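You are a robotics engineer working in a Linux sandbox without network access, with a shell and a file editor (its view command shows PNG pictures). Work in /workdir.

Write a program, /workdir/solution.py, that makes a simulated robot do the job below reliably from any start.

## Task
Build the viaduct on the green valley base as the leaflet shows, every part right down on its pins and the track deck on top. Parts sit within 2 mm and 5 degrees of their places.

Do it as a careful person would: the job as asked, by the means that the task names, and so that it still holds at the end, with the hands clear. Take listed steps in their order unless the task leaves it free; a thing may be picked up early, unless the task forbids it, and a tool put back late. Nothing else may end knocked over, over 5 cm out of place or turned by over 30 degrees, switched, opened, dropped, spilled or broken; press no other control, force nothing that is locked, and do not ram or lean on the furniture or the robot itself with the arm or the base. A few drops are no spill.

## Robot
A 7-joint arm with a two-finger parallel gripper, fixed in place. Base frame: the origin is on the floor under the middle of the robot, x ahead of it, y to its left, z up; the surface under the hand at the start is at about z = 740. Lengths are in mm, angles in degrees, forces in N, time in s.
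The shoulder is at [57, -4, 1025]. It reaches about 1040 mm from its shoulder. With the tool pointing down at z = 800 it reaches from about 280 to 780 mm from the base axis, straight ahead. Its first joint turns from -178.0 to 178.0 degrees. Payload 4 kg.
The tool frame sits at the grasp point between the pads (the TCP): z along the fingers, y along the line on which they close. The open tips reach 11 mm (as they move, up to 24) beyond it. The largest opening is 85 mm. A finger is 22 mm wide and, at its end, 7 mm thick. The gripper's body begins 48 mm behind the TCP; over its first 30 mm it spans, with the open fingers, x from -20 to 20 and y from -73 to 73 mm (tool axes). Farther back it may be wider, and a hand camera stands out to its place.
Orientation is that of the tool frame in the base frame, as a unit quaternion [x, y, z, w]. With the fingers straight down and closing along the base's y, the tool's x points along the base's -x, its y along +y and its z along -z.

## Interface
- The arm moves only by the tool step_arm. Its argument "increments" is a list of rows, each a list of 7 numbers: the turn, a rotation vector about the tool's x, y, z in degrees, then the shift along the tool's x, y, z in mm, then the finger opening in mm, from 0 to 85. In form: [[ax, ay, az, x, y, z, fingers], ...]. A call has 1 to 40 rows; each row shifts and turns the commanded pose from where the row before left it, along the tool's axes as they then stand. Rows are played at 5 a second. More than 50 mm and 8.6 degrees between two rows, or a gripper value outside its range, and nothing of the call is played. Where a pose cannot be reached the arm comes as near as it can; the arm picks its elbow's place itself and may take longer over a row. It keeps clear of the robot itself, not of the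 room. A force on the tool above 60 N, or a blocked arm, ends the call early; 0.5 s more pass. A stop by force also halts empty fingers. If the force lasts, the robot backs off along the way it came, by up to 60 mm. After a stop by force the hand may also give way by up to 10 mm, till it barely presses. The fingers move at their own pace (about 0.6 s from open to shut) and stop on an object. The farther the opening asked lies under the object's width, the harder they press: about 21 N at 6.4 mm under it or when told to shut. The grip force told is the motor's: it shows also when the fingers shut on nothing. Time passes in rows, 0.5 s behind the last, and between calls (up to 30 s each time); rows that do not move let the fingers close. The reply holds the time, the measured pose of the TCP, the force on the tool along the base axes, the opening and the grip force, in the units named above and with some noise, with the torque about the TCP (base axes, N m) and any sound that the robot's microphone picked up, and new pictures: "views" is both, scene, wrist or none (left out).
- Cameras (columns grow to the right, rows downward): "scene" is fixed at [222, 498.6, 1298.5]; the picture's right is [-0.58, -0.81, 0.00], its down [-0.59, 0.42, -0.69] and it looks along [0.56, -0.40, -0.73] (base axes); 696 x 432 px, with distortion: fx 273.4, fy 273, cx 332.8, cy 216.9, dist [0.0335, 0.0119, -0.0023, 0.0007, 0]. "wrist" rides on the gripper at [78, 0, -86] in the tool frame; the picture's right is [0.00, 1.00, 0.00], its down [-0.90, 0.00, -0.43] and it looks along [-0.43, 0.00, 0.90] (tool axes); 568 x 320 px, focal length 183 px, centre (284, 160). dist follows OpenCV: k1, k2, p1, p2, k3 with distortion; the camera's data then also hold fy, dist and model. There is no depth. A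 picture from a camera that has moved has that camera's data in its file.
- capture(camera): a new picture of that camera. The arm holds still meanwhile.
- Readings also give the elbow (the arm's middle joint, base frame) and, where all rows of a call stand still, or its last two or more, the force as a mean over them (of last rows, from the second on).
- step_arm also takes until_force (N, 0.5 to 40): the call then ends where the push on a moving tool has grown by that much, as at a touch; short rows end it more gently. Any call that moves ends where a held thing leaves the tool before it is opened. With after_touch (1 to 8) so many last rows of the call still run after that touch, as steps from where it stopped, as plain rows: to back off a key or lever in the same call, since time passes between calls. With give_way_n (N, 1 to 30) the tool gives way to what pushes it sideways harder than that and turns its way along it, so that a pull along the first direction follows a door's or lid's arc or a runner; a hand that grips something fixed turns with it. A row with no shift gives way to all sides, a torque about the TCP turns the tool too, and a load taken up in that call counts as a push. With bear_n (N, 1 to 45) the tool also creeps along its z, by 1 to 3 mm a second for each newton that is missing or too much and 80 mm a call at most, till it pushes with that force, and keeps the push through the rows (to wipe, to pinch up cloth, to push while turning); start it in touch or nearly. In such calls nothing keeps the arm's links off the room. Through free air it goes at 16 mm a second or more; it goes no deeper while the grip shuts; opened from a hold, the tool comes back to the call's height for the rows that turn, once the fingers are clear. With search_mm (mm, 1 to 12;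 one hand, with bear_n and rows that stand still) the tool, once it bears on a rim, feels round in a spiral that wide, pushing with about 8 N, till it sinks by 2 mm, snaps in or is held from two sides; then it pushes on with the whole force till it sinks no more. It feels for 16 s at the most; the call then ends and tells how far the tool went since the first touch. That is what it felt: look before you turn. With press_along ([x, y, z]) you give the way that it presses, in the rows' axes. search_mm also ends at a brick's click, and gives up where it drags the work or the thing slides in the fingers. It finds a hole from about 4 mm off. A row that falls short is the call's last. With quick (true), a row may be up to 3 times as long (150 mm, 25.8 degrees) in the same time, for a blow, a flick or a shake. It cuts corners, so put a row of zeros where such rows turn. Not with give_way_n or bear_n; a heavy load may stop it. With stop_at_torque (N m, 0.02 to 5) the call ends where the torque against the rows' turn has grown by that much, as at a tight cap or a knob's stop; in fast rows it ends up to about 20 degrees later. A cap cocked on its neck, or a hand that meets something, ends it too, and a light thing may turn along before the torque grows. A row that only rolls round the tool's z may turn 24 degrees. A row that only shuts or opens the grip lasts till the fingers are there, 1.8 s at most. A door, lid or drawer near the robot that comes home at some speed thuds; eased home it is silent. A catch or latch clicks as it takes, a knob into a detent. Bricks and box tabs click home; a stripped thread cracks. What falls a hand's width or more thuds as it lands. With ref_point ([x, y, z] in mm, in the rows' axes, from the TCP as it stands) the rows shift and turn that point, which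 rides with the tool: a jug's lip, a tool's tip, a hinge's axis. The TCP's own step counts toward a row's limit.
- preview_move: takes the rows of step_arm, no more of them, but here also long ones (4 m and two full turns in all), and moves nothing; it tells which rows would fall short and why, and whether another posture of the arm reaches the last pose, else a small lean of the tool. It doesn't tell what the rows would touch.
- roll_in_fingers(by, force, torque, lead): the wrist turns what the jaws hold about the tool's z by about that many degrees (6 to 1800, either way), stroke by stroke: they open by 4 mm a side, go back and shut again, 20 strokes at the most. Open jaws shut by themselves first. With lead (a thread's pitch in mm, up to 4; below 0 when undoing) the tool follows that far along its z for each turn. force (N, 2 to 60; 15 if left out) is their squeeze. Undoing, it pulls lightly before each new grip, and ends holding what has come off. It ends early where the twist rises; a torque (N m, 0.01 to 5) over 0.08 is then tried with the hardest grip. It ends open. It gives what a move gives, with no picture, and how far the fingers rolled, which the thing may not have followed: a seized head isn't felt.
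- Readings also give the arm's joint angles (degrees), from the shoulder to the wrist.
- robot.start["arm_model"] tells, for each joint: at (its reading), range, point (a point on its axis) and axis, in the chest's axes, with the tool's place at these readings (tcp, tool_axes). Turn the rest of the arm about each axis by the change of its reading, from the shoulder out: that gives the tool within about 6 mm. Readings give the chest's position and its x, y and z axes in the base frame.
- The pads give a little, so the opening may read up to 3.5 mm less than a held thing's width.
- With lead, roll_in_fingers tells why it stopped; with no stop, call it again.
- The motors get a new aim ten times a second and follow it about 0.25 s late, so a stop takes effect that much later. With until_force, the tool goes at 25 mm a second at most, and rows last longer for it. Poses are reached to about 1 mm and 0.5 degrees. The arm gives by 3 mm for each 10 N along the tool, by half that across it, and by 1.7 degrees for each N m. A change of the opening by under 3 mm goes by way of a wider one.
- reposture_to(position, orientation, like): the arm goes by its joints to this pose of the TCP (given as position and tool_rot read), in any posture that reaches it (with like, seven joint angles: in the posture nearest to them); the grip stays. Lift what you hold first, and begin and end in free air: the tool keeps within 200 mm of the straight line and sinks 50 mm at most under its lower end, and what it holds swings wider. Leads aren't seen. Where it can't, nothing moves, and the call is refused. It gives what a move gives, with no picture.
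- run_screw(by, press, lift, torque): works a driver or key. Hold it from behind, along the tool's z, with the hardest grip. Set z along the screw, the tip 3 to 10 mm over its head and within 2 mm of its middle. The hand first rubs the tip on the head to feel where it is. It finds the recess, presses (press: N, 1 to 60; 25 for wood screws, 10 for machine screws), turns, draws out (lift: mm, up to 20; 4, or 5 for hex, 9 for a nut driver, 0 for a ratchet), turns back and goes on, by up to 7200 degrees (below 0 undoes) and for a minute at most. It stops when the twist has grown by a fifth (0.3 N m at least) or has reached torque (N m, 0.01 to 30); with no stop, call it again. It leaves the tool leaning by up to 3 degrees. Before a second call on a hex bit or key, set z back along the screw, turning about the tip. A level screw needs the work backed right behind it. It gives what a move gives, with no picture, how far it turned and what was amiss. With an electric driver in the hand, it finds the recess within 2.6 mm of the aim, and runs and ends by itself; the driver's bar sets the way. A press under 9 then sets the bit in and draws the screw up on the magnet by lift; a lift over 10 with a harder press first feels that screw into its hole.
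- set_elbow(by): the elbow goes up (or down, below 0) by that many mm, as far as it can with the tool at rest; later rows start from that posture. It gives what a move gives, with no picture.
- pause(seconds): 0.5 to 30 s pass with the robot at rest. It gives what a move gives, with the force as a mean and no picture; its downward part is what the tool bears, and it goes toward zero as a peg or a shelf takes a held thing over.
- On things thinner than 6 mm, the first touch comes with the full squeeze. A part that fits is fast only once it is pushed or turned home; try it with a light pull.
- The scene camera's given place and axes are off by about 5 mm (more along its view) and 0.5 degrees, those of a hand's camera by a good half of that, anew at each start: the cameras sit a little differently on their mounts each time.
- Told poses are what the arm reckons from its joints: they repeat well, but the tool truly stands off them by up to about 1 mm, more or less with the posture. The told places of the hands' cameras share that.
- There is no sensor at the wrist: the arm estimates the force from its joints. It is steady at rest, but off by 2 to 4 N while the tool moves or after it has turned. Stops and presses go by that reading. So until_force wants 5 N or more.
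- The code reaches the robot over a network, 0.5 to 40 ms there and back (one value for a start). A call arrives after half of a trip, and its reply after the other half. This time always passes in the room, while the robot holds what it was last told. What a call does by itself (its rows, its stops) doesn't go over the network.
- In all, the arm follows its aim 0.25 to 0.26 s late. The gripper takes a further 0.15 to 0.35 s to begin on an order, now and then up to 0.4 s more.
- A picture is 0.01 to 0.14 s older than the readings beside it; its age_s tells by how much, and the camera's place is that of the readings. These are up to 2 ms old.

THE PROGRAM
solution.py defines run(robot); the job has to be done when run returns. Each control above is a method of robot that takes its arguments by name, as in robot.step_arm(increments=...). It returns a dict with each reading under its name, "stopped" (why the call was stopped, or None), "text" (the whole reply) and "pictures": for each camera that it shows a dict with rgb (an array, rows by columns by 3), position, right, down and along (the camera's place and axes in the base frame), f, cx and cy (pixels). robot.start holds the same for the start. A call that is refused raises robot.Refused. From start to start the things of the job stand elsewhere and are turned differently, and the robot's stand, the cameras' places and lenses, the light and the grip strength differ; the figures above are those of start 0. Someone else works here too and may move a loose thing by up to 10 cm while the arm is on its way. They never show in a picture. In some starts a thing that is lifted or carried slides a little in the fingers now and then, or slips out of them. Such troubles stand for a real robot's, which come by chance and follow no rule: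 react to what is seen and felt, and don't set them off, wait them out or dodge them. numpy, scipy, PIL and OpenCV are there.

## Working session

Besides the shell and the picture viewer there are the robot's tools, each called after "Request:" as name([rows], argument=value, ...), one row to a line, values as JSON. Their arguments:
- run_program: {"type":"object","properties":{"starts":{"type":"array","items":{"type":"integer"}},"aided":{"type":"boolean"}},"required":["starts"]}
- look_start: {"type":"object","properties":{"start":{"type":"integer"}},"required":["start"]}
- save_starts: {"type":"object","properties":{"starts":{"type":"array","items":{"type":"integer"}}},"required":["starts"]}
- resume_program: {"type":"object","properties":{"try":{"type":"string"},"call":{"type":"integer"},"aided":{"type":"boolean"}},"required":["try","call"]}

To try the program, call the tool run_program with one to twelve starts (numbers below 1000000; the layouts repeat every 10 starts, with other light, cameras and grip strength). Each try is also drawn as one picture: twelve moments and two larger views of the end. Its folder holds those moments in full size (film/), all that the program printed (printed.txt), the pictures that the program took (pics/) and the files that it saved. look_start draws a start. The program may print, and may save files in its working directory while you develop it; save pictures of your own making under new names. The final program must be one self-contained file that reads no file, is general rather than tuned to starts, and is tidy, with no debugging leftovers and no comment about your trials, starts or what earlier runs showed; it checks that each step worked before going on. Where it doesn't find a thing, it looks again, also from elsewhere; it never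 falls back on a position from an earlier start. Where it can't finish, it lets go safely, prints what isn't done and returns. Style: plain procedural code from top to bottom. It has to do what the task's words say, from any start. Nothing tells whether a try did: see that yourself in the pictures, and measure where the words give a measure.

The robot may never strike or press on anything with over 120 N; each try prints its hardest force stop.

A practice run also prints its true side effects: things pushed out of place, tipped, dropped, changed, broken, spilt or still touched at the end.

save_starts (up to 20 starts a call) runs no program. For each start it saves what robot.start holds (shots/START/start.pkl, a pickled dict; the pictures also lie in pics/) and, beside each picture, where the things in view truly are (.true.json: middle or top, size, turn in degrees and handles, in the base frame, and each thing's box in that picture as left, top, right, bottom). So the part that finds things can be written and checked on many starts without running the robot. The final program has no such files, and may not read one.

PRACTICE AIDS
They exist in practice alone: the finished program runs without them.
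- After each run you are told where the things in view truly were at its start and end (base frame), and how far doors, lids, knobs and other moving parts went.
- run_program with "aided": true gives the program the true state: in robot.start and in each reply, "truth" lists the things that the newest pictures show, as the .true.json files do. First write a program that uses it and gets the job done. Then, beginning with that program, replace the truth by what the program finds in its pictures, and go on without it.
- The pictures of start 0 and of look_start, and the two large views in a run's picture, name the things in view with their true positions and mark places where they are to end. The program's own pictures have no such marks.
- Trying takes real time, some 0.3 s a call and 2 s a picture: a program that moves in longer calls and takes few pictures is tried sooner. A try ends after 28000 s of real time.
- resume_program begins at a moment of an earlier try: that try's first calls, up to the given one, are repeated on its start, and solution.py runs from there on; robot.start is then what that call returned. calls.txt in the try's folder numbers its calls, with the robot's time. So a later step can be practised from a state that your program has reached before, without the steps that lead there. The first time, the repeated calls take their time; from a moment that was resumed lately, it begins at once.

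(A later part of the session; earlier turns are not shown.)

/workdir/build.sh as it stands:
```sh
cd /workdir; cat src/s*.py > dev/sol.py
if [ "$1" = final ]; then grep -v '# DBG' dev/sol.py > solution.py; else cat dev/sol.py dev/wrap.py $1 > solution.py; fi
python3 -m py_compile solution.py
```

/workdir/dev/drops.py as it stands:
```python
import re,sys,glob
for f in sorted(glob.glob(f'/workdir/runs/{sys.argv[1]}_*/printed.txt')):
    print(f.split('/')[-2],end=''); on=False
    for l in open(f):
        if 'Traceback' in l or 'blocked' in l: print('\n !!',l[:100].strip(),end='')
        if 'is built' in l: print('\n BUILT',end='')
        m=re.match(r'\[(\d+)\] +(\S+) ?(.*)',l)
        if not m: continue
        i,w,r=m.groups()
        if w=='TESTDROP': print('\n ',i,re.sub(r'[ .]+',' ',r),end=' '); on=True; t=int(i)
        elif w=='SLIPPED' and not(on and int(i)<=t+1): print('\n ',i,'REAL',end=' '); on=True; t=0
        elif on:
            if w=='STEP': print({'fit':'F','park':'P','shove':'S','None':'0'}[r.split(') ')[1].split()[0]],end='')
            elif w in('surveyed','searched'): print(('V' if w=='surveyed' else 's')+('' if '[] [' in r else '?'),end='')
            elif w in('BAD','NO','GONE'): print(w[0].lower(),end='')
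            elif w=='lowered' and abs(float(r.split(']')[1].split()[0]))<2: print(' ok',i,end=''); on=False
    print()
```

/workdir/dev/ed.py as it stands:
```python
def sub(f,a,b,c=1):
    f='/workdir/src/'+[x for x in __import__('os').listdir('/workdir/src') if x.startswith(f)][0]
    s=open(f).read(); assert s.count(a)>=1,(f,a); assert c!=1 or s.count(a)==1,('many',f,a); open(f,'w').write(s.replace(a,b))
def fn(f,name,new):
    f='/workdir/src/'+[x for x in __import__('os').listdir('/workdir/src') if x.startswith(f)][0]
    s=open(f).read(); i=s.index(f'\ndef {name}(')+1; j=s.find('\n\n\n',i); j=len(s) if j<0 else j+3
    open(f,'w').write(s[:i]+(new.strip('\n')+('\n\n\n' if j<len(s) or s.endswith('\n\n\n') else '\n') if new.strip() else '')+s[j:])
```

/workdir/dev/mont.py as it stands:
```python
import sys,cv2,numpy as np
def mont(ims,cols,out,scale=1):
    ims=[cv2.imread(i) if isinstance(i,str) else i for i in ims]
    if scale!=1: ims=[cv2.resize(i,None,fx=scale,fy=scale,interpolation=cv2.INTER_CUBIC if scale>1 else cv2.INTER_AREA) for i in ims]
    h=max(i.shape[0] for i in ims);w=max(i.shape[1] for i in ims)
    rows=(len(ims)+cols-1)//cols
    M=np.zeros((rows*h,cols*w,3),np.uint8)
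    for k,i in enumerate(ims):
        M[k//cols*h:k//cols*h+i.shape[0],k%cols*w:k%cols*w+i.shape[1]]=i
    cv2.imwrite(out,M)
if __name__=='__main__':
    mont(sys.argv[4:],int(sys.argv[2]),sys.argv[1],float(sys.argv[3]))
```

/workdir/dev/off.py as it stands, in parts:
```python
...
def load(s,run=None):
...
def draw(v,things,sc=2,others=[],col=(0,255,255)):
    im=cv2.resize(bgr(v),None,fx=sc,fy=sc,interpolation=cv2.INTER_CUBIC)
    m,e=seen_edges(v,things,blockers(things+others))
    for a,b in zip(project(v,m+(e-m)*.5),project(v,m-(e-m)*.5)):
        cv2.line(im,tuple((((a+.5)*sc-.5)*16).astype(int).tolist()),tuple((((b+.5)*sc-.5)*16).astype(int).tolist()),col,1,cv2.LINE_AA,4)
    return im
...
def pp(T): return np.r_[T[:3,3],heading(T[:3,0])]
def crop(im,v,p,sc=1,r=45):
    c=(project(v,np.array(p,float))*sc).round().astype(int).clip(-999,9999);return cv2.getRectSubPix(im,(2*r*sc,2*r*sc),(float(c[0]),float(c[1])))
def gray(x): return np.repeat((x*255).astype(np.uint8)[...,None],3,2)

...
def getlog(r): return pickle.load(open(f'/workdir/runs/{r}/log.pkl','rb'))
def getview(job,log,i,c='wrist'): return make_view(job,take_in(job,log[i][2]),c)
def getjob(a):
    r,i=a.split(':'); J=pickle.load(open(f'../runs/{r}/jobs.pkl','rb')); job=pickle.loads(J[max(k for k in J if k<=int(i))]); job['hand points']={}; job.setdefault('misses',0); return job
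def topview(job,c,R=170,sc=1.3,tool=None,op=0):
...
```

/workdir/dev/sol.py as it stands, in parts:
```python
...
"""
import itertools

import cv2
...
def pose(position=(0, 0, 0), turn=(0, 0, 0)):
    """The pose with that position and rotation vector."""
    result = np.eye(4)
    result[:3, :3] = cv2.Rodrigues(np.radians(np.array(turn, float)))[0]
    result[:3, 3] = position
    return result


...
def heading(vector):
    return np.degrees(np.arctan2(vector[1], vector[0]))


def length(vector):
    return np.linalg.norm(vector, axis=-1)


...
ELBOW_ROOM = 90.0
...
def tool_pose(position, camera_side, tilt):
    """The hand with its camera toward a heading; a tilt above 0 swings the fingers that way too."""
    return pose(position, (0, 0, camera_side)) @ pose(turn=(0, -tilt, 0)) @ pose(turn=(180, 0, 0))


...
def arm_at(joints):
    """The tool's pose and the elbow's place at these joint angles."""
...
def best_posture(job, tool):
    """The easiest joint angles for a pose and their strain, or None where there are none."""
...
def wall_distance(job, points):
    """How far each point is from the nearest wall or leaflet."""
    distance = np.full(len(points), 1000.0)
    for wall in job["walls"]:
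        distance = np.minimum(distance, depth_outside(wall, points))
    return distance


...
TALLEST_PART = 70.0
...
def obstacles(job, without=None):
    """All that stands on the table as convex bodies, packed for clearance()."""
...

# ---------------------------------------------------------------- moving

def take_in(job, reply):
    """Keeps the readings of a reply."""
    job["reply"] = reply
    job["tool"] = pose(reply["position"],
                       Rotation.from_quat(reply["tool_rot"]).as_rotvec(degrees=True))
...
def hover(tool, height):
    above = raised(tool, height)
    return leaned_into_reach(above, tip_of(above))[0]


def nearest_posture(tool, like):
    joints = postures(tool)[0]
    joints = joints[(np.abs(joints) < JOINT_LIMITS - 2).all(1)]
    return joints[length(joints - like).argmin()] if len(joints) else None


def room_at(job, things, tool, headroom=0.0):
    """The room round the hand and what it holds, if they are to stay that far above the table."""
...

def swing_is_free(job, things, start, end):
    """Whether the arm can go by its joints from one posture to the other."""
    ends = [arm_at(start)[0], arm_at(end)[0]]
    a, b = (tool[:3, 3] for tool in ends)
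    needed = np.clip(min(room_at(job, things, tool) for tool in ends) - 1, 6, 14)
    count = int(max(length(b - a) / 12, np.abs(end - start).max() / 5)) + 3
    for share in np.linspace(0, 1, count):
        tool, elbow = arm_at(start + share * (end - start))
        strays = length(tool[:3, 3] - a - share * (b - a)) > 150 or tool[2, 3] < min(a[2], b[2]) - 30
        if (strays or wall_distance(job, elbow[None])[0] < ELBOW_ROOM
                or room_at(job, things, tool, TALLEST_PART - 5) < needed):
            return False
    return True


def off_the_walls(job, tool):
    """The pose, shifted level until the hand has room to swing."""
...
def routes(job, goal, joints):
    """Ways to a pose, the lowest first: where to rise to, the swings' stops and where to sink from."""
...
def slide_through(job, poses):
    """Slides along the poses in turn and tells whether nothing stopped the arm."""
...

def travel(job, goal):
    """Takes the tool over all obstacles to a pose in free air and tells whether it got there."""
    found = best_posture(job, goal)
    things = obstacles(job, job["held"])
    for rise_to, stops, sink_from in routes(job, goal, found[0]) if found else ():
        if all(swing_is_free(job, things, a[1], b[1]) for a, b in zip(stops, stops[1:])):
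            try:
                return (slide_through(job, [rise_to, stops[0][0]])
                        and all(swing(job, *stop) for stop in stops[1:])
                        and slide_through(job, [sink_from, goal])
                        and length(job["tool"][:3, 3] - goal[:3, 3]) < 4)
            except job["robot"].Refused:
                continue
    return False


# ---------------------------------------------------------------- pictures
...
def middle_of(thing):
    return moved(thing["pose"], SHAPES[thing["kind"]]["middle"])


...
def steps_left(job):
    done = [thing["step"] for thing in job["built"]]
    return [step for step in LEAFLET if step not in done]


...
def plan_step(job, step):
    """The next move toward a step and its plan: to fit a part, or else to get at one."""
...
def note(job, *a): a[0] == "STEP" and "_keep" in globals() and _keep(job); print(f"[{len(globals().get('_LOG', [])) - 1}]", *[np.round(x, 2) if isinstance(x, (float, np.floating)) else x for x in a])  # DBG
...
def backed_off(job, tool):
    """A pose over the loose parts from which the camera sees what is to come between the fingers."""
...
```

```bash
cd /workdir && cat dev/seg.sh dev/pr.sh; cut -c1-220 runs/018_start56/printed.txt | head -120
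```

```text
bash /workdir/dev/pr.sh $1 | awk -v a=$2 -v b=$3 '{n=$1; if(n=="#") n=$2; gsub(/[\[\]]/,"",n); if (n+0>=a && n+0<=b) print}' | cut -c1-${4:-130}
cat /workdir/runs/$1/printed.txt | grep -v '^ *$' | sed 's/np.float64//g; s/array//g; s/  */ /g; s/\[ /[/g; s/ \]/]/g; s/\b0\././g'
[32] stock [] 740.2 [ 74.55  -0.53 -91.25] [719.55 -56.96 740.2    0.     0.   -89.98] 0.7
[32] STEP ('abutment', -190) fit ('abutment', array([361., 101.]), array([0., 0., 1.]), np.float64(0.6))
[35]   look [-0.5  -0.18  0.2 ] 0.72
[39]   grip 38.0 38.0
# 43 reposture_to 123.9 the held thing left the tool; the commanded pose is now the measured one {}
# 43 POSTURE [11. 59. -0. 37.  0. 84. 79.] [14.7, 36.2, -0.2, 79.7, 0.1, 64.6, 84.7]
[44] SLIPPED [571.  137.3 918.6]
[55] CHECK 4
[67] GONE deck [505.27 -63.61 748.7 ] 0.39
[67] searched 5 [] [('deck', array([531.57, -77.56, 748.7 ]), array([0., 0., 1.]), np.float64(0.65))]
[67] STEP ('abutment', -190) fit ('abutment', array([ 795., -266.]), array([0., 0., 1.]), np.float64(1.9))
[70]   look [-0.15 -0.54  0.19] 0.78
[74]   grip 38.0 38.0
[80]   slide 0.0 0.73 0.56
[80]   hand [-0.04  0.06  0.02] 0.61
[81]   lowered [0. 0.] 0.2 [-0.63 -0.09  0.2   0.    0.05 -0.01] [-0.3, 1.2, 0.4]
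[86]   seated? abutment [-0.29  0.04  0.    0.    0.    0.22] True 0.79 0.79
[86] STEP ('abutment', 190) park ('abutment', array([416., 150.]), array([ 0., -1.,  0.]), np.float64(3.6))
[91]   look [0.52 0.   0.  ] 0.64
[95]   grip 40.0 40.0
# 99 REFUSED reposture_to it found no way there; nothing moved
# 101 reposture_to 252.3 the held thing left the tool; the commanded pose is now the measured one {}
# 101 POSTURE [ 66.  44.  14. 100.  42.  70.  40.] [55.3, 38.3, 7.7, 98.8, 35.5, 68.9, 15.1]
[102] SLIPPED [442.9 171.8 898.1]
[113] searched 5 ['abutment'] [('deck', array([531.57, -77.56, 748.7 ]), array([0., 0., 1.]), np.float64(0.65))]
[141] surveyed 14 ['abutment'] [('deck', array([531.57, -77.56, 748.7 ]), array([0., 0., 1.]), np.float64(0.65))]
[141] STEP ('abutment', 190) None None
[170] surveyed 14 ['abutment'] [('deck', array([531.57, -77.56, 748.7 ]), array([0., 0., 1.]), np.float64(0.65))]
[170] STEP ('abutment', 190) None None
[200] surveyed 14 ['abutment'] [('deck', array([531.57, -77.56, 748.7 ]), array([0., 0., 1.]), np.float64(0.65))]
[200] STEP ('abutment', 190) None None
[229] surveyed 14 ['abutment'] [('deck', array([531.57, -77.56, 748.7 ]), array([0., 0., 1.]), np.float64(0.65))]
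[229] STEP ('abutment', 190) None None
[259] surveyed 14 ['abutment'] [('deck', array([531.57, -77.56, 748.7 ]), array([0., 0., 1.]), np.float64(0.65))]
[259] STEP ('abutment', 190) None None
[288] surveyed 14 ['abutment'] [('deck', array([531.57, -77.56, 748.7 ]), array([0., 0., 1.]), np.float64(0.65))]
[288] STEP ('abutment', 190) None None
[317] surveyed 14 ['abutment'] [('deck', array([531.57, -77.56, 748.7 ]), array([0., 0., 1.]), np.float64(0.65))]
[317] STEP ('abutment', 190) None None
[348] surveyed 14 ['abutment'] [('deck', array([531.57, -77.56, 748.7 ]), array([0., 0., 1.]), np.float64(0.65))]
[348] STEP ('abutment', 190) None None
[377] surveyed 14 ['abutment'] [('deck', array([531.57, -77.56, 748.7 ]), array([0., 0., 1.]), np.float64(0.65))]
[377] STEP ('abutment', 190) None None
[409] surveyed 14 ['abutment'] [('deck', array([531.57, -77.56, 748.7 ]), array([0., 0., 1.]), np.float64(0.65))]
[409] STEP ('abutment', 190) None None
[438] surveyed 14 ['abutment'] [('deck', array([531.57, -77.56, 748.7 ]), array([0., 0., 1.]), np.float64(0.65))]
[438] STEP ('abutment', 190) None None
[467] surveyed 14 ['abutment'] [('deck', array([531.57, -77.56, 748.7 ]), array([0., 0., 1.]), np.float64(0.65))]
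[467] STEP ('abutment', 190) None None
[497] GONE footing [593.71  61.99 747.2 ] 0.54
[497] surveyed 14 ['abutment', 'footing'] [('deck', array([531.57, -77.56, 748.7 ]), array([0., 0., 1.]), np.float64(0.65))]
[497] STEP ('abutment', 190) None None
Not done: the abutment at 190 mm from the middle of the base.
Not done: the footing at -90 mm from the middle of the base.
Not done: the footing at 0 mm from the middle of the base.
Not done: the footing at 90 mm from the middle of the base.
Not done: the short pier at -90 mm from the middle of the base.
Not done: the tall pier at 0 mm from the middle of the base.
Not done: the medium pier at 90 mm from the middle of the base.
Not done: the cap at -90 mm from the middle of the base.
Not done: the cap at 0 mm from the middle of the base.
Not done: the cap at 90 mm from the middle of the base.
Not done: the girder at -135 mm from the middle of the base.
Not done: the girder at -45 mm from the middle of the base.
Not done: the girder at 45 mm from the middle of the base.
Not done: the girder at 135 mm from the middle of the base.
Not done: the deck at 0 mm from the middle of the base.
real 1691 cpu 436 pics 221
                                                                                                                                                                                                                            
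```

```bash
cd /workdir && cut -c1-220 runs/018_start57/printed.txt | grep -v '^\[[0-9]*\]   ' | head -60
```

```text
[32] stock [] 739.8 [ 74.32   1.45 -83.39] [769.91  -7.33 739.8    0.     0.   -90.  ] 0.72
[32] STEP ('abutment', -190) fit ('abutment', array([791., 287.]), array([0., 0., 1.]), np.float64(0.7))
[50] STEP ('abutment', 190) fit ('abutment', array([463.,  14.]), array([0., 0., 1.]), np.float64(1.1))
[53] GONE abutment [463.26  13.76 769.3 ] 0.0
[53] NO PICK
[64] searched 5 [] [('abutment', array([368.02,  28.17, 769.3 ]), array([0., 0., 1.]), np.float64(0.84))]
[64] STEP ('abutment', 190) fit ('abutment', array([368.,  28.]), array([0., 0., 1.]), np.float64(1.2))
[82] STEP ('footing', -90) fit ('footing', array([441., 160.]), array([0., 0., 1.]), np.float64(2.4))
[101] STEP ('footing', 0) fit ('footing', array([429., 226.]), array([0., 0., 1.]), np.float64(1.4))
[121] STEP ('footing', 90) fit ('footing', array([631., 286.]), array([0., 0., 1.]), np.float64(3.1))
[142] STEP ('short pier', -90) fit ('short pier', array([ 538., -290.]), array([0., 0., 1.]), np.float64(1.2))
[147] GONE medium pier [ 637.92 -201.91  764.8 ] 0.54
[147] NO PICK
[158] searched 5 [] [('medium pier', array([ 637.82, -202.03,  764.8 ]), array([0., 0., 1.]), np.float64(0.7))]
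[158] STEP ('short pier', -90) fit ('short pier', array([ 538., -290.]), array([0., 0., 1.]), np.float64(1.2))
[177] STEP ('tall pier', 0) fit ('tall pier', array([ 422., -115.]), array([0., 0., 1.]), np.float64(0.3))
[197] STEP ('medium pier', 90) fit ('medium pier', array([ 638., -202.]), array([0., 0., 1.]), np.float64(0.3))
[215] STEP ('cap', -90) fit ('cap', array([663.,  -4.]), array([0., 0., 1.]), np.float64(0.6))
[233] STEP ('cap', 0) fit ('cap', array([ 507., -117.]), array([0., 0., 1.]), np.float64(0.5))
[249] STEP ('cap', 90) shove ('cap', array([ 769., -254.]), array([0., 0., 1.]), np.float64(5.4))
[250] NO PICK
[250] STEP ('cap', 90) shove ('cap', array([ 769., -254.]), array([0., 0., 1.]), np.float64(5.4))
[251] NO PICK
[251] STEP ('cap', 90) shove ('cap', array([ 769., -254.]), array([0., 0., 1.]), np.float64(5.4))
[252] NO PICK
[252] STEP ('cap', 90) shove ('cap', array([ 769., -254.]), array([0., 0., 1.]), np.float64(5.4))
[253] NO PICK
[253] STEP ('cap', 90) shove ('cap', array([ 769., -254.]), array([0., 0., 1.]), np.float64(5.4))
[254] NO PICK
[254] STEP ('cap', 90) shove ('cap', array([ 769., -254.]), array([0., 0., 1.]), np.float64(5.4))
[255] NO PICK
[255] STEP ('cap', 90) shove ('cap', array([ 769., -254.]), array([0., 0., 1.]), np.float64(5.4))
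[256] NO PICK
[256] STEP ('cap', 90) shove ('cap', array([ 769., -254.]), array([0., 0., 1.]), np.float64(5.4))
[257] NO PICK
[257] STEP ('cap', 90) shove ('cap', array([ 769., -254.]), array([0., 0., 1.]), np.float64(5.4))
[258] NO PICK
[258] STEP ('cap', 90) shove ('cap', array([ 769., -254.]), array([0., 0., 1.]), np.float64(5.4))
[259] NO PICK
[259] STEP ('cap', 90) shove ('cap', array([ 769., -254.]), array([0., 0., 1.]), np.float64(5.4))
[260] NO PICK
[260] STEP ('cap', 90) shove ('cap', array([ 769., -254.]), array([0., 0., 1.]), np.float64(5.4))
[261] NO PICK
[261] STEP ('cap', 90) shove ('cap', array([ 769., -254.]), array([0., 0., 1.]), np.float64(5.4))
[262] NO PICK
[262] STEP ('cap', 90) shove ('cap', array([ 769., -254.]), array([0., 0., 1.]), np.float64(5.4))
[263] NO PICK
Not done: the cap at 90 mm from the middle of the base.
Not done: the girder at -135 mm from the middle of the base.
Not done: the girder at -45 mm from the middle of the base.
Not done: the girder at 45 mm from the middle of the base.
Not done: the girder at 135 mm from the middle of the base.
Not done: the deck at 0 mm from the middle of the base.
real 1143 cpu 365 pics 69
                                                                                                                                                                                                                            
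```

View /workdir/runs/018_start56/film.png

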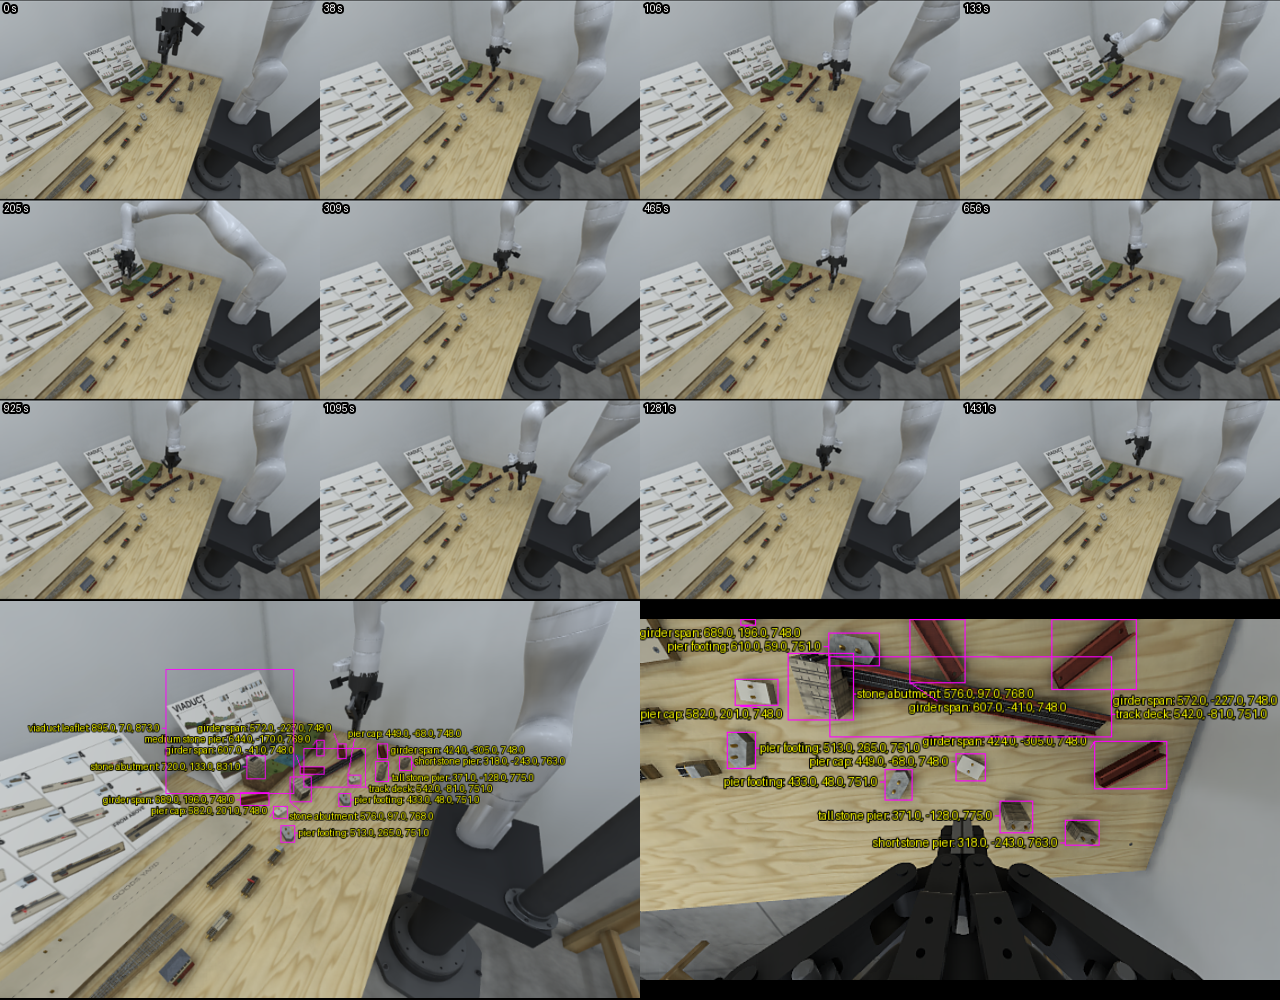

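```bash
cd /workdir && for s in 50 51 52 53 54 55 58 59; do echo == $s; bash dev/pr.sh 018_start$s | grep -E 'SLIP|GONE|BAD|NO |park|shove|None|surveyed|PUSH|False|real' | cut -c1-150; done
```

```text
== 50
[35] GONE abutment [448.35 127.26 769.67] .0
[35] NO PICK
[65] STEP ('abutment', 190) park ('abutment', ([607., -346.]), ([., ., 1.]), (.8))
[81] parked 1.9
[202] SLIPPED [740.6 -121.2 902.5]
[305] SLIPPED [640.7 -37.4 855.2]
[429] seated? deck [-. -.03 . . . -.02] False .74 .0
real 1122 cpu 136 pics 124
== 51
[145] parked 1.6
[383] seated? deck [-. -.07 . . . -.18] False .88 .0
real 1028 cpu 90 pics 105
== 52
[210] BAD GRIP
[370] seated? deck [-. -.02 . . . -.04] False .86 .0
real 969 cpu 88 pics 100
== 53
[107] STEP ('footing', 90) park ('footing', ([603., -385.]), ([., ., 1.]), (3.0))
[121] parked 1.47
[169] PUSH 6.44
[379] seated? deck [-. -.11 . . . -.06] False .69 .0
real 994 cpu 105 pics 101
== 54
[154] SLIPPED [519.2 -80.1 916.]
[177] STEP ('tall pier', 0) park ('tall pier', ([374., -78.]), ([., 1., .]), (4.1))
[192] parked 2.74
[362] STEP ('girder', 135) park ('girder', ([647., 52.]), ([., ., 1.]), (6.0))
[377] parked 1.24
[403] SLIPPED [622. 130.9 894.5]
[464] seated? deck [. .14 . . . -.18] False .76 .0
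real 1172 cpu 125 pics 129
== 55
[80] SLIPPED [714.2 196.7 927.1]
[113] SLIPPED [648.5 73.8 854.7]
[162] STEP ('footing', 90) park ('footing', ([780., 317.]), ([., ., 1.]), (7.4))
[176] parked 1.57
[244] SLIPPED [729.1 -201.5 955.]
[269] STEP ('tall pier', 0) shove ('tall pier', ([776., -233.]), ([-1., ., .]), (5.2))
[290] STEP ('tall pier', 0) shove ('tall pier', ([754., -235.]), ([-1., ., .]), (2.6))
[311] STEP ('tall pier', 0) park ('tall pier', ([693., -230.]), ([-1., ., .]), (1.0))
[330] parked 3.24
[344] STEP ('tall pier', 0) park ('tall pier', ([449., 183.]), ([1., ., .]), (3.2))
[360] parked 1.58
[564] seated? deck [-. -.62 . . . -.18] False .87 .0
real 1416 cpu 182 pics 154
== 58
[341] seated? deck [. -.8 . . . .11] False .83 .0
real 937 cpu 84 pics 92
== 59
[35] GONE abutment [580.12 52.72 769.3] .03
[35] NO PICK
[124] STEP ('footing', 90) park ('footing', ([645., -8.]), ([., ., 1.]), (2.9))
[140] parked 1.84
# 189 reposture_to 433.9 None {'heard': 'thud'}
[191] SLIPPED [468.6 -116. 900.2]
[211] GONE cap [361.28 -119.32 745.8] .0
[211] STEP ('short pier', -90) park ('short pier', ([378., -78.]), ([1., ., .]), (3.2))
[225] parked 1.91
[324] SLIPPED [582.3 -157.6 873.7]
[356] SLIPPED [565.5 -162.4 856.2]
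[453] SLIPPED [503. -210.2 908.2]
[532] seated? deck [. -.41 . . . .09] False .73 .0
real 1332 cpu 169 pics 153
```

```bash
cd /workdir/dev && export OMP_NUM_THREADS=1 && cat > t28.py <<'E'
from off import *
a=sys.argv[1]; job=getjob(a); r,i=a.split(':'); log=getlog(r); take_in(job,log[int(i)][2])
move,plan=plan_step(job,steps_left(job)[0]); print(move,plan['cost'],pp(plan['pick']),plan['pick'][:3,2],plan['pick'][:3,0])
pickle.dump(plan,open(f'../tmp/plan_{r}_{i}.pkl','wb'))
job['opening']=plan['opening']
g=backed_off(job,plan['pick']); things=obstacles(job)
print('goal',pp(g),best_posture(job,g),room_at(job,things,g), best_posture(job,plan['pick']))
f=best_posture(job,g)
if f:
  for rise,stops,sink in routes(job,g,f[0]):
    print([ (pp(t),q.round()) for t,q in stops],[swing_is_free(job,things,a[1],b[1]) for a,b in zip(stops,stops[1:])])
cv2.imwrite('../tmp/a.png',topview(job,middle_of(plan['thing']),tool=plan['pick']))
E
python3 t28.py 018_start57:249
```

```text
shove 5.358738297294795 [ 799.94 -258.3   767.43  103.91] [ 0.66  0.09 -0.74] [-0.24  0.97 -0.1 ]
goal [ 799.94 -258.3   849.69  103.91] (array([-16.81,  57.94,  23.7 ,  69.05, 104.18, -40.85,   5.01]), np.float64(0.9755460297950815)) 7.69072411230519 (array([-22.65,  63.98,  11.13,  69.59, 102.55, -31.24,  14.8 ]), np.float64(0.8670170879916748))
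[(array([769.35,  -7.4 , 901.  , -89.67]), array([ -1.,  68.,   0.,  16.,  -0.,  94., -89.])), (array([ 799.94, -241.99,  849.8 ,  103.91]), array([-15.,  57.,  24.,  71., 103., -40.,   6.]))] [False]
[(array([769.35,  -7.4 , 901.  , -89.67]), array([ -1.,  68.,   0.,  16.,  -0.,  94., -89.])), (array([ 799.94, -241.99,  874.8 ,  103.91]), array([-15.,  55.,  24.,  70., 106., -41.,   2.]))] [False]
[(array([769.35,  -7.4 , 901.  , -89.67]), array([ -1.,  68.,   0.,  16.,  -0.,  94., -89.])), (array([ 799.94, -241.99,  899.8 ,  103.91]), array([-15.,  53.,  25.,  69., 110., -42.,  -2.]))] [False]
[(array([768.94,  -7.39, 924.79, -89.67]), array([ -1.,  66.,   0.,  16.,  -0.,  95., -89.])), (array([ 799.94, -241.99,  924.8 ,  103.91]), array([-15.,  51.,  25.,  68., 113., -44.,  -6.]))] [False]
[(array([768.36,  -7.39, 954.76, -89.68]), array([ -1.,  64.,  -0.,  16.,  -0.,  96., -89.])), (array([ 799.94, -241.99,  954.8 ,  103.91]), array([-15.,  50.,  26.,  66., 117., -46., -10.]))] [False]
[(array([767.59,  -7.38, 989.69, -89.68]), array([ -1.,  61.,   0.,  16.,  -0.,  97., -89.])), (array([ 799.94, -241.99,  989.8 ,  103.91]), array([-10.,  50.,  38.,  63., 111., -55., -12.]))] [False]
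[(array([769.35,  -7.4 , 901.  , -89.67]), array([ -1.,  68.,   0.,  16.,  -0.,  94., -89.])), (array([519.2 ,  -5.69, 901.  , -89.67]), array([ -1.,  29.,  -0.,  97.,   0.,  54., -89.])), (array([519.2 ,  -5.69, 901.  , 103.91]), array([ -1.,  29.,  -0.,  97.,  -0.,  54., 105.])), (array([ 799.94, -241.99,  849.8 ,  103.91]), array([-15.,  57.,  24.,  71., 103., -40.,   6.]))] [True, True, False]
[(array([769.35,  -7.4 , 901.  , -89.67]), array([ -1.,  68.,   0.,  16.,  -0.,  94., -89.])), (array([519.2 ,  -5.69, 901.  , -89.67]), array([ -1.,  29.,  -0.,  97.,   0.,  54., -89.])), (array([519.2 ,  -5.69, 901.  , 103.91]), array([ -1.,  29.,  -0.,  97.,  -0.,  54., 105.])), (array([ 799.94, -241.99,  874.8 ,  103.91]), array([-15.,  55.,  24.,  70., 106., -41.,   2.]))] [True, True, False]
[(array([769.35,  -7.4 , 901.  , -89.67]), array([ -1.,  68.,   0.,  16.,  -0.,  94., -89.])), (array([519.2 ,  -5.69, 901.  , -89.67]), array([ -1.,  29.,  -0.,  97.,   0.,  54., -89.])), (array([519.2 ,  -5.69, 901.  , 103.91]), array([ -1.,  29.,  -0.,  97.,  -0.,  54., 105.])), (array([ 799.94, -241.99,  899.8 ,  103.91]), array([-15.,  53.,  25.,  69., 110., -42.,  -2.]))] [True, True, False]
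[(array([768.94,  -7.39, 924.79, -89.67]), array([ -1.,  66.,   0.,  16.,  -0.,  95., -89.])), (array([519.2 ,  -5.69, 924.8 , -89.67]), array([ -1.,  27.,   0.,  95.,   0.,  58., -89.])), (array([519.2 ,  -5.69, 924.8 , 103.91]), array([ -1.,  27.,  -0.,  95.,  -0.,  58., 105.])), (array([ 799.94, -241.99,  924.8 ,  103.91]), array([-15.,  51.,  25.,  68., 113., -44.,  -6.]))] [True, True, False]
[(array([768.36,  -7.39, 954.76, -89.68]), array([ -1.,  64.,  -0.,  16.,  -0.,  96., -89.])), (array([519.2 ,  -5.69, 954.8 , -89.68]), array([ -1.,  25.,   0.,  92.,   0.,  63., -89.])), (array([519.2 ,  -5.69, 954.8 , 103.91]), array([ -1.,  25.,  -0.,  92.,  -0.,  63., 105.])), (array([ 799.94, -241.99,  954.8 ,  103.91]), array([-15.,  50.,  26.,  66., 117., -46., -10.]))] [True, True, False]
[(array([767.59,  -7.38, 989.69, -89.68]), array([ -1.,  61.,   0.,  16.,  -0.,  97., -89.])), (array([519.2 ,  -5.69, 989.8 , -89.68]), array([ -1.,  23.,  -0.,  88.,   0.,  69., -89.])), (array([519.2 ,  -5.69, 989.8 , 103.91]), array([ -1.,  23.,  -0.,  88.,  -0.,  69., 105.])), (array([ 799.94, -241.99,  989.8 ,  103.91]), array([-10.,  50.,  38.,  63., 111., -55., -12.]))] [True, True, False]
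```

View /workdir/tmp/a.png

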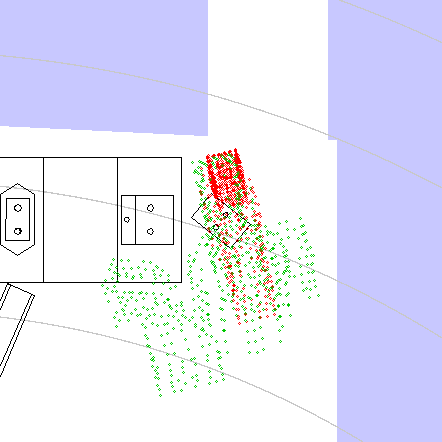

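```bash
cd /workdir && ls runs | tr '\n' ' '; for r in runs/*_start*7; do echo $r; grep -E "STEP.*cap" $r/printed.txt | cut -c1-130 | sed 's/array//g; s/np.float64//' | uniq -f1 | head -6; done
```

```text
002_start1 003_start0 004_start0 005_start0 006_start7 007_start0 007_start1 007_start19 007_start2 007_start3 007_start4 007_start5 007_start6 007_start7 007_start8 008_start11 008_start14 008_start16 008_start17 009_start0 009_start1 009_start4 010_start0 011_start0 012_start20 012_start21 012_start22 012_start23 012_start24 012_start25 012_start26 012_start27 012_start28 012_start29 013_start30 013_start31 013_start32 013_start33 013_start34 013_start35 013_start36 013_start37 013_start38 013_start39 014_start35 015_start37 016_start38 017_start40 017_start41 017_start42 017_start43 017_start44 017_start45 017_start46 017_start47 018_start50 018_start51 018_start52 018_start53 018_start54 018_start55 018_start56 018_start57 018_start58 018_start59 runs/006_start7
runs/007_start7
runs/008_start17
runs/012_start27
[237] STEP ('cap', -90) True ('cap', ([ 508., -118.]), (0.8))
[254] STEP ('cap', 0) True ('cap', ([665.,  -4.]), (0.5))
[272] STEP ('cap', 90) False ('cap', ([ 771., -255.]), (8.5))
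[303] STEP ('cap', 90) True ('cap', ([432., 212.]), (0.7))
runs/013_start37
[184] STEP ('cap', -90) True ('cap', ([663.,  -4.]), (0.8))
[202] STEP ('cap', 0) True ('cap', ([ 508., -117.]), (0.7))
[218] STEP ('cap', 90) False None
runs/015_start37
[0] STEP ('cap', 90) shove ('cap', ([ 769., -253.]), ([0., 0., 1.]), (4.6))
[25] STEP ('cap', 90) shove ('cap', ([ 735., -245.]), ([0., 0., 1.]), (2.2))
[48] STEP ('cap', 90) fit ('cap', ([ 693., -231.]), ([0., 0., 1.]), (2.2))
runs/017_start47
[200] STEP ('abutment', 190) shove ('cap', ([ 770., -255.]), ([0., 0., 1.]), (1.6))
[221] STEP ('abutment', 190) shove ('cap', ([ 737., -241.]), ([0., 0., 1.]), (4.1))
runs/018_start57
[215] STEP ('cap', -90) fit ('cap', ([663.,  -4.]), ([0., 0., 1.]), (0.6))
[233] STEP ('cap', 0) fit ('cap', ([ 507., -117.]), ([0., 0., 1.]), (0.5))
[249] STEP ('cap', 90) shove ('cap', ([ 769., -254.]), ([0., 0., 1.]), (5.4))
```

```bash
cd /workdir/dev && export OMP_NUM_THREADS=1 && bash seg.sh 017_start40 395 425; bash seg.sh 017_start45 745 790; cat > t29.py <<'E'
from off import *
a=sys.argv[1]; j=int(sys.argv[2]); job=getjob(a); r,i=a.split(':'); log=getlog(r); take_in(job,log[int(i)][2])
move,plan=plan_step(job,steps_left(job)[0]); print(move,plan['cost'],pp(plan['pick']),plan['pick'][:3,2],pp(plan['place']),plan['place'][:3,2])
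take_in(job,log[j][2]); job['held']=plan['thing']; job['in hand']=plan['in hand']
pickle.dump((job,plan),open(f'../tmp/carry_{r}_{i}.pkl','wb'))
g=hover(plan['place'],85); things=obstacles(job,job['held'])
print('now',pp(job['tool']),job['reply']['joint angles'],'goal',pp(g),best_posture(job,g),room_at(job,things,g), best_posture(job,plan['pick']))
f=best_posture(job,g)
if f:
  for rise,stops,sink in routes(job,g,f[0]):
    print(stops[0][0][2,3].round(),[ q.round().astype(int).tolist() for t,q in stops],[swing_is_free(job,things,a[1],b[1]) for a,b in zip(stops,stops[1:])])
E
(python3 t29.py 017_start40:406 415 > ../tmp/o1 & python3 t29.py 017_start45:755 764 > ../tmp/o2; wait; cat ../tmp/o1 ../tmp/o2) | cut -c1-250
```

```text
[406] searched 5 [] [('tall pier', ([448.86, 161.95, 749.2]), ([1., ., .]), (.74))]
[406] STEP ('tall pier', 0) park ('tall pier', ([449., 162.]), ([1., ., .]), (3.1))
[409] look [-. .14 -.] .68
[413] grip 31.9 32.0
[415] NO WAY
[415] NO WAY
[418] parked 1.4
[747] slide .0 .62 .59
[747] hand [.28 -.3 -.01] .71
[750] lowered [. .] -.78 [-.64 -.19 -.78 .3 -.07 .16] [.8, 2.2, 1.3]
[755] seated? girder [-.17 .09 . . . .02] True .82 .82
[755] STEP ('girder', 135) park ('girder', ([725., 10.]), ([., ., -1.]), (4.8))
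[761] look [-3.77 -.32 -1.65] .67
[765] grip 23.1 23.2
[767] NO WAY
[767] NO WAY
[767] NO WAY
[767] NO WAY
[767] NO WAY
[767] NO WAY
[767] NO WAY
[767] NO WAY
[767] NO WAY
[767] NO WAY
[772] parked 1.7
[788] searched 5 [] [('girder', ([852.87, 2.66, 751.4]), ([., 1., .]), (.71))]
[788] STEP ('girder', 135) None None
park 3.0949304647041607 [448.93 174.56 768.22 -90.28] [-0.   -0.57 -0.82] [448.88 143.34 783.82 -90.02] [ 0.    0.82 -0.57]
now [449.4  176.2  852.   -90.57] [44.1, 44.9, 3.9, 88.4, 23.5, 72.4, -143.6] goal [448.88 143.34 868.82 -90.02] (array([-26.11,  43.16, -14.69, 115.08, -55.3 ,  55.66, -30.14]), np.float64(0.18647859398540773)) 22.0 (array([  49.45,   54.23,   12.36
852.0 [[42, 45, 0, 88, 26, 73, -146], [-26, 43, -15, 115, -55, 56, -30]] [False]
875.0 [[42, 43, 0, 87, 25, 76, -145], [-26, 42, -15, 115, -55, 56, -31]] [False]
900.0 [[42, 41, 0, 86, 25, 79, -143], [-27, 39, -16, 115, -53, 58, -35]] [False]
925.0 [[42, 39, 0, 85, 25, 82, -142], [-28, 36, -17, 114, -52, 60, -39]] [False]
955.0 [[42, 37, 0, 82, 25, 86, -140], [-29, 32, -18, 112, -51, 63, -43]] [False]
990.0 [[42, 34, 0, 79, 25, 91, -138], [-30, 28, -20, 110, -49, 67, -48]] [False]
852.0 [[42, 45, 0, 88, 26, 73, -146], [-7, 32, 0, 99, 0, 49, -84], [-7, 32, 0, 99, 0, 49, -83], [-26, 43, -15, 115, -55, 56, -30]] [False, True, False]
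875.0 [[42, 43, 0, 87, 25, 76, -145], [-7, 31, 0, 98, 0, 50, -84], [-7, 31, 0, 98, 0, 50, -83], [-26, 42, -15, 115, -55, 56, -31]] [False, True, False]
900.0 [[42, 41, 0, 86, 25, 79, -143], [-7, 29, 0, 96, 0, 54, -84], [-7, 29, 0, 96, 0, 54, -83], [-27, 39, -16, 115, -53, 58, -35]] [True, True, False]
925.0 [[42, 39, 0, 85, 25, 82, -142], [-7, 27, 0, 94, 0, 58, -84], [-7, 27, 0, 94, 0, 58, -83], [-28, 36, -17, 114, -52, 60, -39]] [True, True, False]
955.0 [[42, 37, 0, 82, 25, 86, -140], [-7, 25, 0, 91, 0, 63, -84], [-7, 25, 0, 91, 0, 63, -83], [-29, 32, -18, 112, -51, 63, -43]] [True, True, False]
990.0 [[42, 34, 0, 79, 25, 91, -138], [-7, 23, 0, 87, 0, 69, -84], [-7, 23, 0, 87, 0, 69, -83], [-30, 28, -20, 110, -49, 67, -48]] [True, True, False]
park 4.779217189526829 [696.53  20.72 779.08 -20.1 ] [ 0.66 -0.24 -0.71] [439.38 245.98 814.28 -59.9 ] [-0.35  0.61 -0.71]
now [699.2   18.4  779.9  -17.98] [14.9, 50.6, 5.3, 108.1, -44.5, -25.1, 17.0] goal [439.38 245.98 899.28 -59.9 ] (array([ -2.83,  41.45, -14.94,  95.38, -35.09,  66.49, -49.06]), np.float64(0.0932710004916295)) 22.0 (array([ 21.17,  51.63,  12.77, 1
850.0 [[21, 43, 15, 108, -55, -15, 27], [-3, 41, -15, 95, -35, 66, -49]] [False]
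875.0 [[22, 40, 16, 107, -67, -13, 40], [-3, 41, -15, 95, -35, 66, -49]] [False]
900.0 [[32, 40, 32, 106, -73, -3, 41], [-3, 41, -15, 95, -35, 67, -49]] [False]
925.0 [[42, 41, 47, 105, -69, 7, 34], [-3, 39, -16, 94, -35, 69, -51]] [False]
955.0 [[43, 39, 49, 103, -47, 10, 14], [-4, 36, -16, 92, -34, 73, -54]] [False]
990.0 [[45, 36, 52, 100, -34, 15, 2], [-4, 34, -17, 90, -34, 77, -58]] [False]
850.0 [[21, 43, 15, 108, -55, -15, 27], [6, 29, 0, 98, 0, 54, -24], [6, 29, 0, 98, 0, 54, -66], [-3, 41, -15, 95, -35, 66, -49]] [False, True, False]
875.0 [[22, 40, 16, 107, -67, -13, 40], [6, 29, 0, 98, 0, 54, -24], [6, 29, 0, 98, 0, 54, -66], [-3, 41, -15, 95, -35, 66, -49]] [False, True, False]
900.0 [[32, 40, 32, 106, -73, -3, 41], [6, 29, 0, 98, 0, 54, -24], [6, 29, 0, 98, 0, 54, -66], [-3, 41, -15, 95, -35, 67, -49]] [False, True, False]
925.0 [[42, 41, 47, 105, -69, 7, 34], [6, 27, 0, 95, 0, 58, -24], [6, 27, 0, 95, 0, 58, -66], [-3, 39, -16, 94, -35, 69, -51]] [False, True, True]
955.0 [[43, 39, 49, 103, -47, 10, 14], [6, 25, 0, 92, 0, 63, -24], [6, 25, 0, 92, 0, 63, -66], [-4, 36, -16, 92, -34, 73, -54]] [False, True, True]
990.0 [[45, 36, 52, 100, -34, 15, 2], [6, 23, 0, 89, 0, 69, -24], [6, 23, 0, 89, 0, 69, -66], [-4, 34, -17, 90, -34, 77, -58]] [False, True, True]
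```

```bash
cd /workdir/dev && export OMP_NUM_THREADS=1 && cp -r ../src ../tmp/src_018 && cat > e1.py <<'E'
from ed import *
sub('s1','import itertools\n','import heapq\nimport itertools\n')
fn('s3','swing_is_free','''
def swing_is_free(job, things, start, end):
    """Whether the arm can go by its joints from one posture to the other."""
    ends = [arm_at(start)[0], arm_at(end)[0]]
    needed = np.clip(min(room_at(job, things, tool) for tool in ends) - 1, 6, 14)
    count = int(max(length((ends[1] - ends[0])[:3, 3]) / 12,
                    np.abs((end - start) / (2, 2, 4, 3, 4, 3, 5)).max())) + 3
    for share in sorted(np.linspace(0, 1, count), key=lambda share: share * 4 % 1):
        tool, elbow = arm_at(start + share * (end - start))
        if (wall_distance(job, elbow[None])[0] < ELBOW_ROOM
                or room_at(job, things, tool, TALLEST_PART - 5) < needed):
            return False
    return True
''')
fn('s3','routes','''
def stops_over(job, tool, joints, levels):
    """Stops from which the arm may swing: each with the way to it from a pose, and its posture."""
    stops = []
    for lift in np.unique(np.maximum(job["table"] + levels - tool[2, 3], 0)):
        above = hover(tool, lift)
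        clear = off_the_walls(job, above)
        before, joints = joints, nearest_posture(clear, joints)
        if joints is None or np.abs(joints - before).max() > 100:
            break
        stops.append({"via": above, "tool": clear, "joints": joints})
    return stops


def stops_between(job, start, end):
    """Stops on the way from one stop to another, and over the middle of the work area."""
    tools = []
    for share, level in itertools.product(np.linspace(0, 1, 5), (120, 160, 210, 290)):
        tool = arm_at(start["joints"] + share * (end["joints"] - start["joints"]))[0]
        on_the_way = (start["tool"] + share * (end["tool"] - start["tool"]))[:2, 3]
        for place in (on_the_way, job["middle"]):
            tools.append(pose([*place, job["table"] + level] - tool[:3, 3]) @ tool)
        tools.append(tool_pose(tools[-1][:3, 3], heading(tool[:3, 0]), 0))
    tools = [hover(off_the_walls(job, tool), 0) for tool in tools]
    found = [best_posture(job, tool) for tool in tools]
    return [{"tool": tool, "joints": best[0]} for tool, best in zip(tools, found) if best]


def find_route(job, goal, levels):
    """The lowest and shortest chain of stops, with free swings between, that leads to a pose."""
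    found, things = best_posture(job, goal), obstacles(job, job["held"])
    starts = stops_over(job, job["tool"], np.array(job["reply"]["joint angles"]), levels)
    ends = stops_over(job, goal, found[0], levels) if found else []
    if not (starts and ends):
        return None
    stops = ends + starts + stops_between(job, starts[0], ends[0])
    joints = np.array([stop["joints"] for stop in stops])
    heights = np.array([stop["tool"][2, 3] - job["table"] for stop in stops])
    costs = length(joints[:, None] - joints) / 2 + heights
    to_go = costs[:, :len(ends)].min(1) * (np.arange(len(stops)) >= len(ends))
    queue = sorted((heights[i] + to_go[i], heights[i], [i])
                   for i in range(len(ends), len(ends) + len(starts)))
    unreached = set(range(len(stops)))
    while queue:
        _, cost, chain = heapq.heappop(queue)
        last = chain[-1]
        if last in unreached and (len(chain) == 1 or swing_is_free(job, things, *joints[chain[-2:]])):
            if last < len(ends):
                return [stops[i] for i in chain]
            unreached.remove(last)
            for i in unreached:
                further = cost + costs[last, i]
                heapq.heappush(queue, (further + to_go[i], further, chain + [i]))
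    return None
''')
fn('s3','swing','''
def swing(job, tool, joints, halvings=3):
    """Goes to a pose by the joints, in halves if the arc is wide. Tells whether it got there."""
    half_way = (joints + job["reply"]["joint angles"]) / 2
    middle = arm_at(half_way)[0]
    bulge = (middle - (job["tool"] + tool) / 2)[:3, 3]
    sag = min(job["tool"][2, 3], tool[2, 3]) - middle[2, 3]
    if not halvings or (length(bulge) < 140 and sag < 25):
        try:
            reply = job["robot"].reposture_to(
                position=tool[:3, 3].tolist(), like=joints.tolist(),
                orientation=Rotation.from_matrix(tool[:3, :3]).as_quat().tolist())
            return not take_in(job, reply)["stopped"]
        except job["robot"].Refused:
            if not halvings:
                return False
    return swing(job, middle, half_way, halvings - 1) and swing(job, tool, joints, halvings - 1)
''')
fn('s3','travel','''
def travel(job, goal):
    """Takes the tool over all obstacles to a pose in free air and tells whether it got there."""
    for levels in (LEVELS, LEVELS[3:]):
        route = find_route(job, goal, levels)
        if route and len(route) > 2: note(job, "  route", [round(s["tool"][2, 3]) for s in route])  # DBG
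        if not route:
            break
        if (slide_through(job, [route[0]["via"], route[0]["tool"]])
                and all(swing(job, stop["tool"], stop["joints"]) for stop in route[1:])):
            return (slide_through(job, [route[-1]["via"], goal])
                    and length(job["tool"][:3, 3] - goal[:3, 3]) < 4)
        if job["reply"]["stopped"]:
            break
    return False
''')
sub('s3','# ---------------------------------------------------------------- moving\n\n','''# ---------------------------------------------------------------- moving

LEVELS = np.array([110, 135, 160, 185, 215, 250])


''')
E
python3 e1.py; bash ../build.sh; cat > t30.py <<'E'
from off import *
def show(job,g):
    t=time.time(); r=find_route(job,g,LEVELS); print(round(time.time()-t,2), r and [(s['tool'][:3,3].round(),s['joints'].round()) for s in r])
    if r: print('  top',[max(arm_at(a['joints']+s*(b['joints']-a['joints']))[0][2,3] for s in np.linspace(0,1,9)).round() for a,b in zip(r,r[1:])])
for f in ('017_start40_406','017_start45_755'):
    job,plan=pickle.load(open(f'../tmp/carry_{f}.pkl','rb')); show(job,hover(plan['place'],85))
job=getjob('018_start57:249'); take_in(job,getlog('018_start57')[249][2]); plan=pickle.load(open('../tmp/plan_018_start57_249.pkl','rb')); job['opening']=0
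show(job,backed_off(job,plan['pick']))
E
python3 t30.py | sed 's/array//g; s/  */ /g'
```

```text
0.2 [(([449., 176., 900.]), ([ 42., 41., 0., 86., 25., 79., -143.])), (([449., 143., 955.]), ([-29., 32., -18., 112., -51., 63., -43.]))]
 top [np.float64(955.0)]
0.97 [(([699., 18., 900.]), ([ 32., 40., 32., 106., -73., -3., 41.])), (([513., 47., 950.]), ([ 38., 13., 40., 124., -40., 20., 4.])), (([439., 246., 955.]), ([ -4., 36., -16., 92., -34., 73., -54.]))]
 top [np.float64(950.0), np.float64(955.0)]
0.32 [(([769., -7., 901.]), ([ -1., 68., 0., 16., -0., 94., -89.])), (([519., -6., 860.]), ([ -1., 32., -0., 100., 0., 48., -65.])), (([ 800., -242., 875.]), ([-15., 55., 24., 70., 106., -41., 2.]))]
 top [np.float64(901.0), np.float64(954.0)]
```

```bash
cd /workdir/dev && export OMP_NUM_THREADS=1 && cat > e2.py <<'E'
from ed import *
sub('s3','''        before, joints = joints, nearest_posture(clear, joints)
''','''        before, joints = joints, joints if np.allclose(clear, tool) else nearest_posture(clear, joints)
''')
fn('s3','travel','''
def travel(job, goal):
    """Takes the tool over all obstacles to a pose in free air and tells whether it got there."""
    for lowest in (0, 1, 3):
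        route = find_route(job, goal, LEVELS[lowest:])
        if lowest or not route or len(route) > 2: note(job, "  route", lowest, route and [round(s["tool"][2, 3]) for s in route])  # DBG
        if not (route and slide_through(job, [route[0]["via"], route[0]["tool"]])):
            break
        if (np.abs(route[0]["joints"] - job["reply"]["joint angles"]).max() < 25
                and all(swing(job, stop["tool"], stop["joints"]) for stop in route[1:])):
            return (slide_through(job, [route[-1]["via"], goal])
                    and length(job["tool"][:3, 3] - goal[:3, 3]) < 4)
        if job["reply"]["stopped"]:
            break
    return False
''')
E
python3 e2.py; bash ../build.sh; cat > t31.py <<'E'
from off import *
def case(a,lo,hi):
    job=getjob(a); log=getlog(a.split(':')[0])
    views=[getview(job,log,i) for i in range(lo,hi+1) if isinstance(log[i][2],dict) and 'wrist' in (log[i][2].get('pictures') or {})]
    return job,views
if __name__=='__main__':
    job,views=case('018_start56:141',103,113)
    ims=[]
    for v in views:
        ims.append(crop(draw(v,job['loose'],2),v,(576,97,768),2,70))
    for v in views: ims.append(cv2.resize(crop(gray(v['colours']['stone']),v,(576,97,768),1,70),None,fx=2,fy=2))
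    for v in views: ims.append(cv2.resize(crop(gray(v['colours']['part']),v,(576,97,768),1,70),None,fx=2,fy=2))
    mont(ims,5,'../tmp/a.png',1)
E
python3 t31.py; python3 drops.py 017 | cut -c1-200 | tail -40
```

```text
  268 short pier [113 -97 139 ] sPsPsF ok 362
017_start41
  81 footing [-135 -57 169 ] sF ok 122
  160 footing [ 90 -17 131 ] sPsPsF ok 280
  300 short pier [ 11 7 185 ] s?V?0V?0V?0V?0V?0V?0V?0V?0V?0V?0V?0V?0V?0
017_start42
  82 footing [-89 0 112 ] sF ok 144
  218 tall pier [ 79 -209 168 ] sPsPsF ok 309
  403 girder [-127 -4 161 ] sF ok 466
  483 girder [-44 -1 161 ] PsFsF ok 601
  728 girder [ 5 -47 155 ] sPbsPbsPbsFsF ok 891
 BUILT
017_start43
  82 footing [-91 -4 186 ] sF ok 144
  368 cap [ 0 -4 144 ] sF ok 432
  468 cap [ 89 -17 133 ] F
  486 girder [-87 -30 169 ] sF ok 538
  582 girder [-47 -23 162 ] sF ok 642
 BUILT
017_start44
  102 footing [-89 0 160 ] sF ok 162
  178 footing [ -0 -18 133 ] sPsF ok 266
  283 footing [ 72 -25 122 ] s?gs?sSbsSsSbs0V?0V?0V?0VPbsPbsPbsPbsPbsS
017_start45
  98 footing [ 0 -1 128 ] sF ok 157
  225 short pier [-87 -9 204 ] sPsPsF ok 339
  398 cap [-14 -15 141 ] sF ok 437
  470 cap [ 57 -24 163 ] sPsPsFbsF ok 591
  629 girder [-143 -79 168 ] sF ok 669
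  685 girder [ 43 -3 164 ] sF ok 750
017_start46
  97 footing [ -1 0 116 ] gs?s?sFsF ok 225
  240 footing [ 35 -19 116 ] sPsPsPsF ok 364
  421 medium pier [ 90 -0 136 ] gsPnn
  479 REAL sPsF ok 532
  548 cap [-91 -0 141 ] sF ok 606
  652 cap [-62 -41 149 ] sF ok 693
  844 girder [ 80 7 185 ] s0V0V0V0V0V0V0V0V0V0V0V0V0
017_start47
  44 abutment [-185 -1 158 ] s?s?V?F ok 138
```

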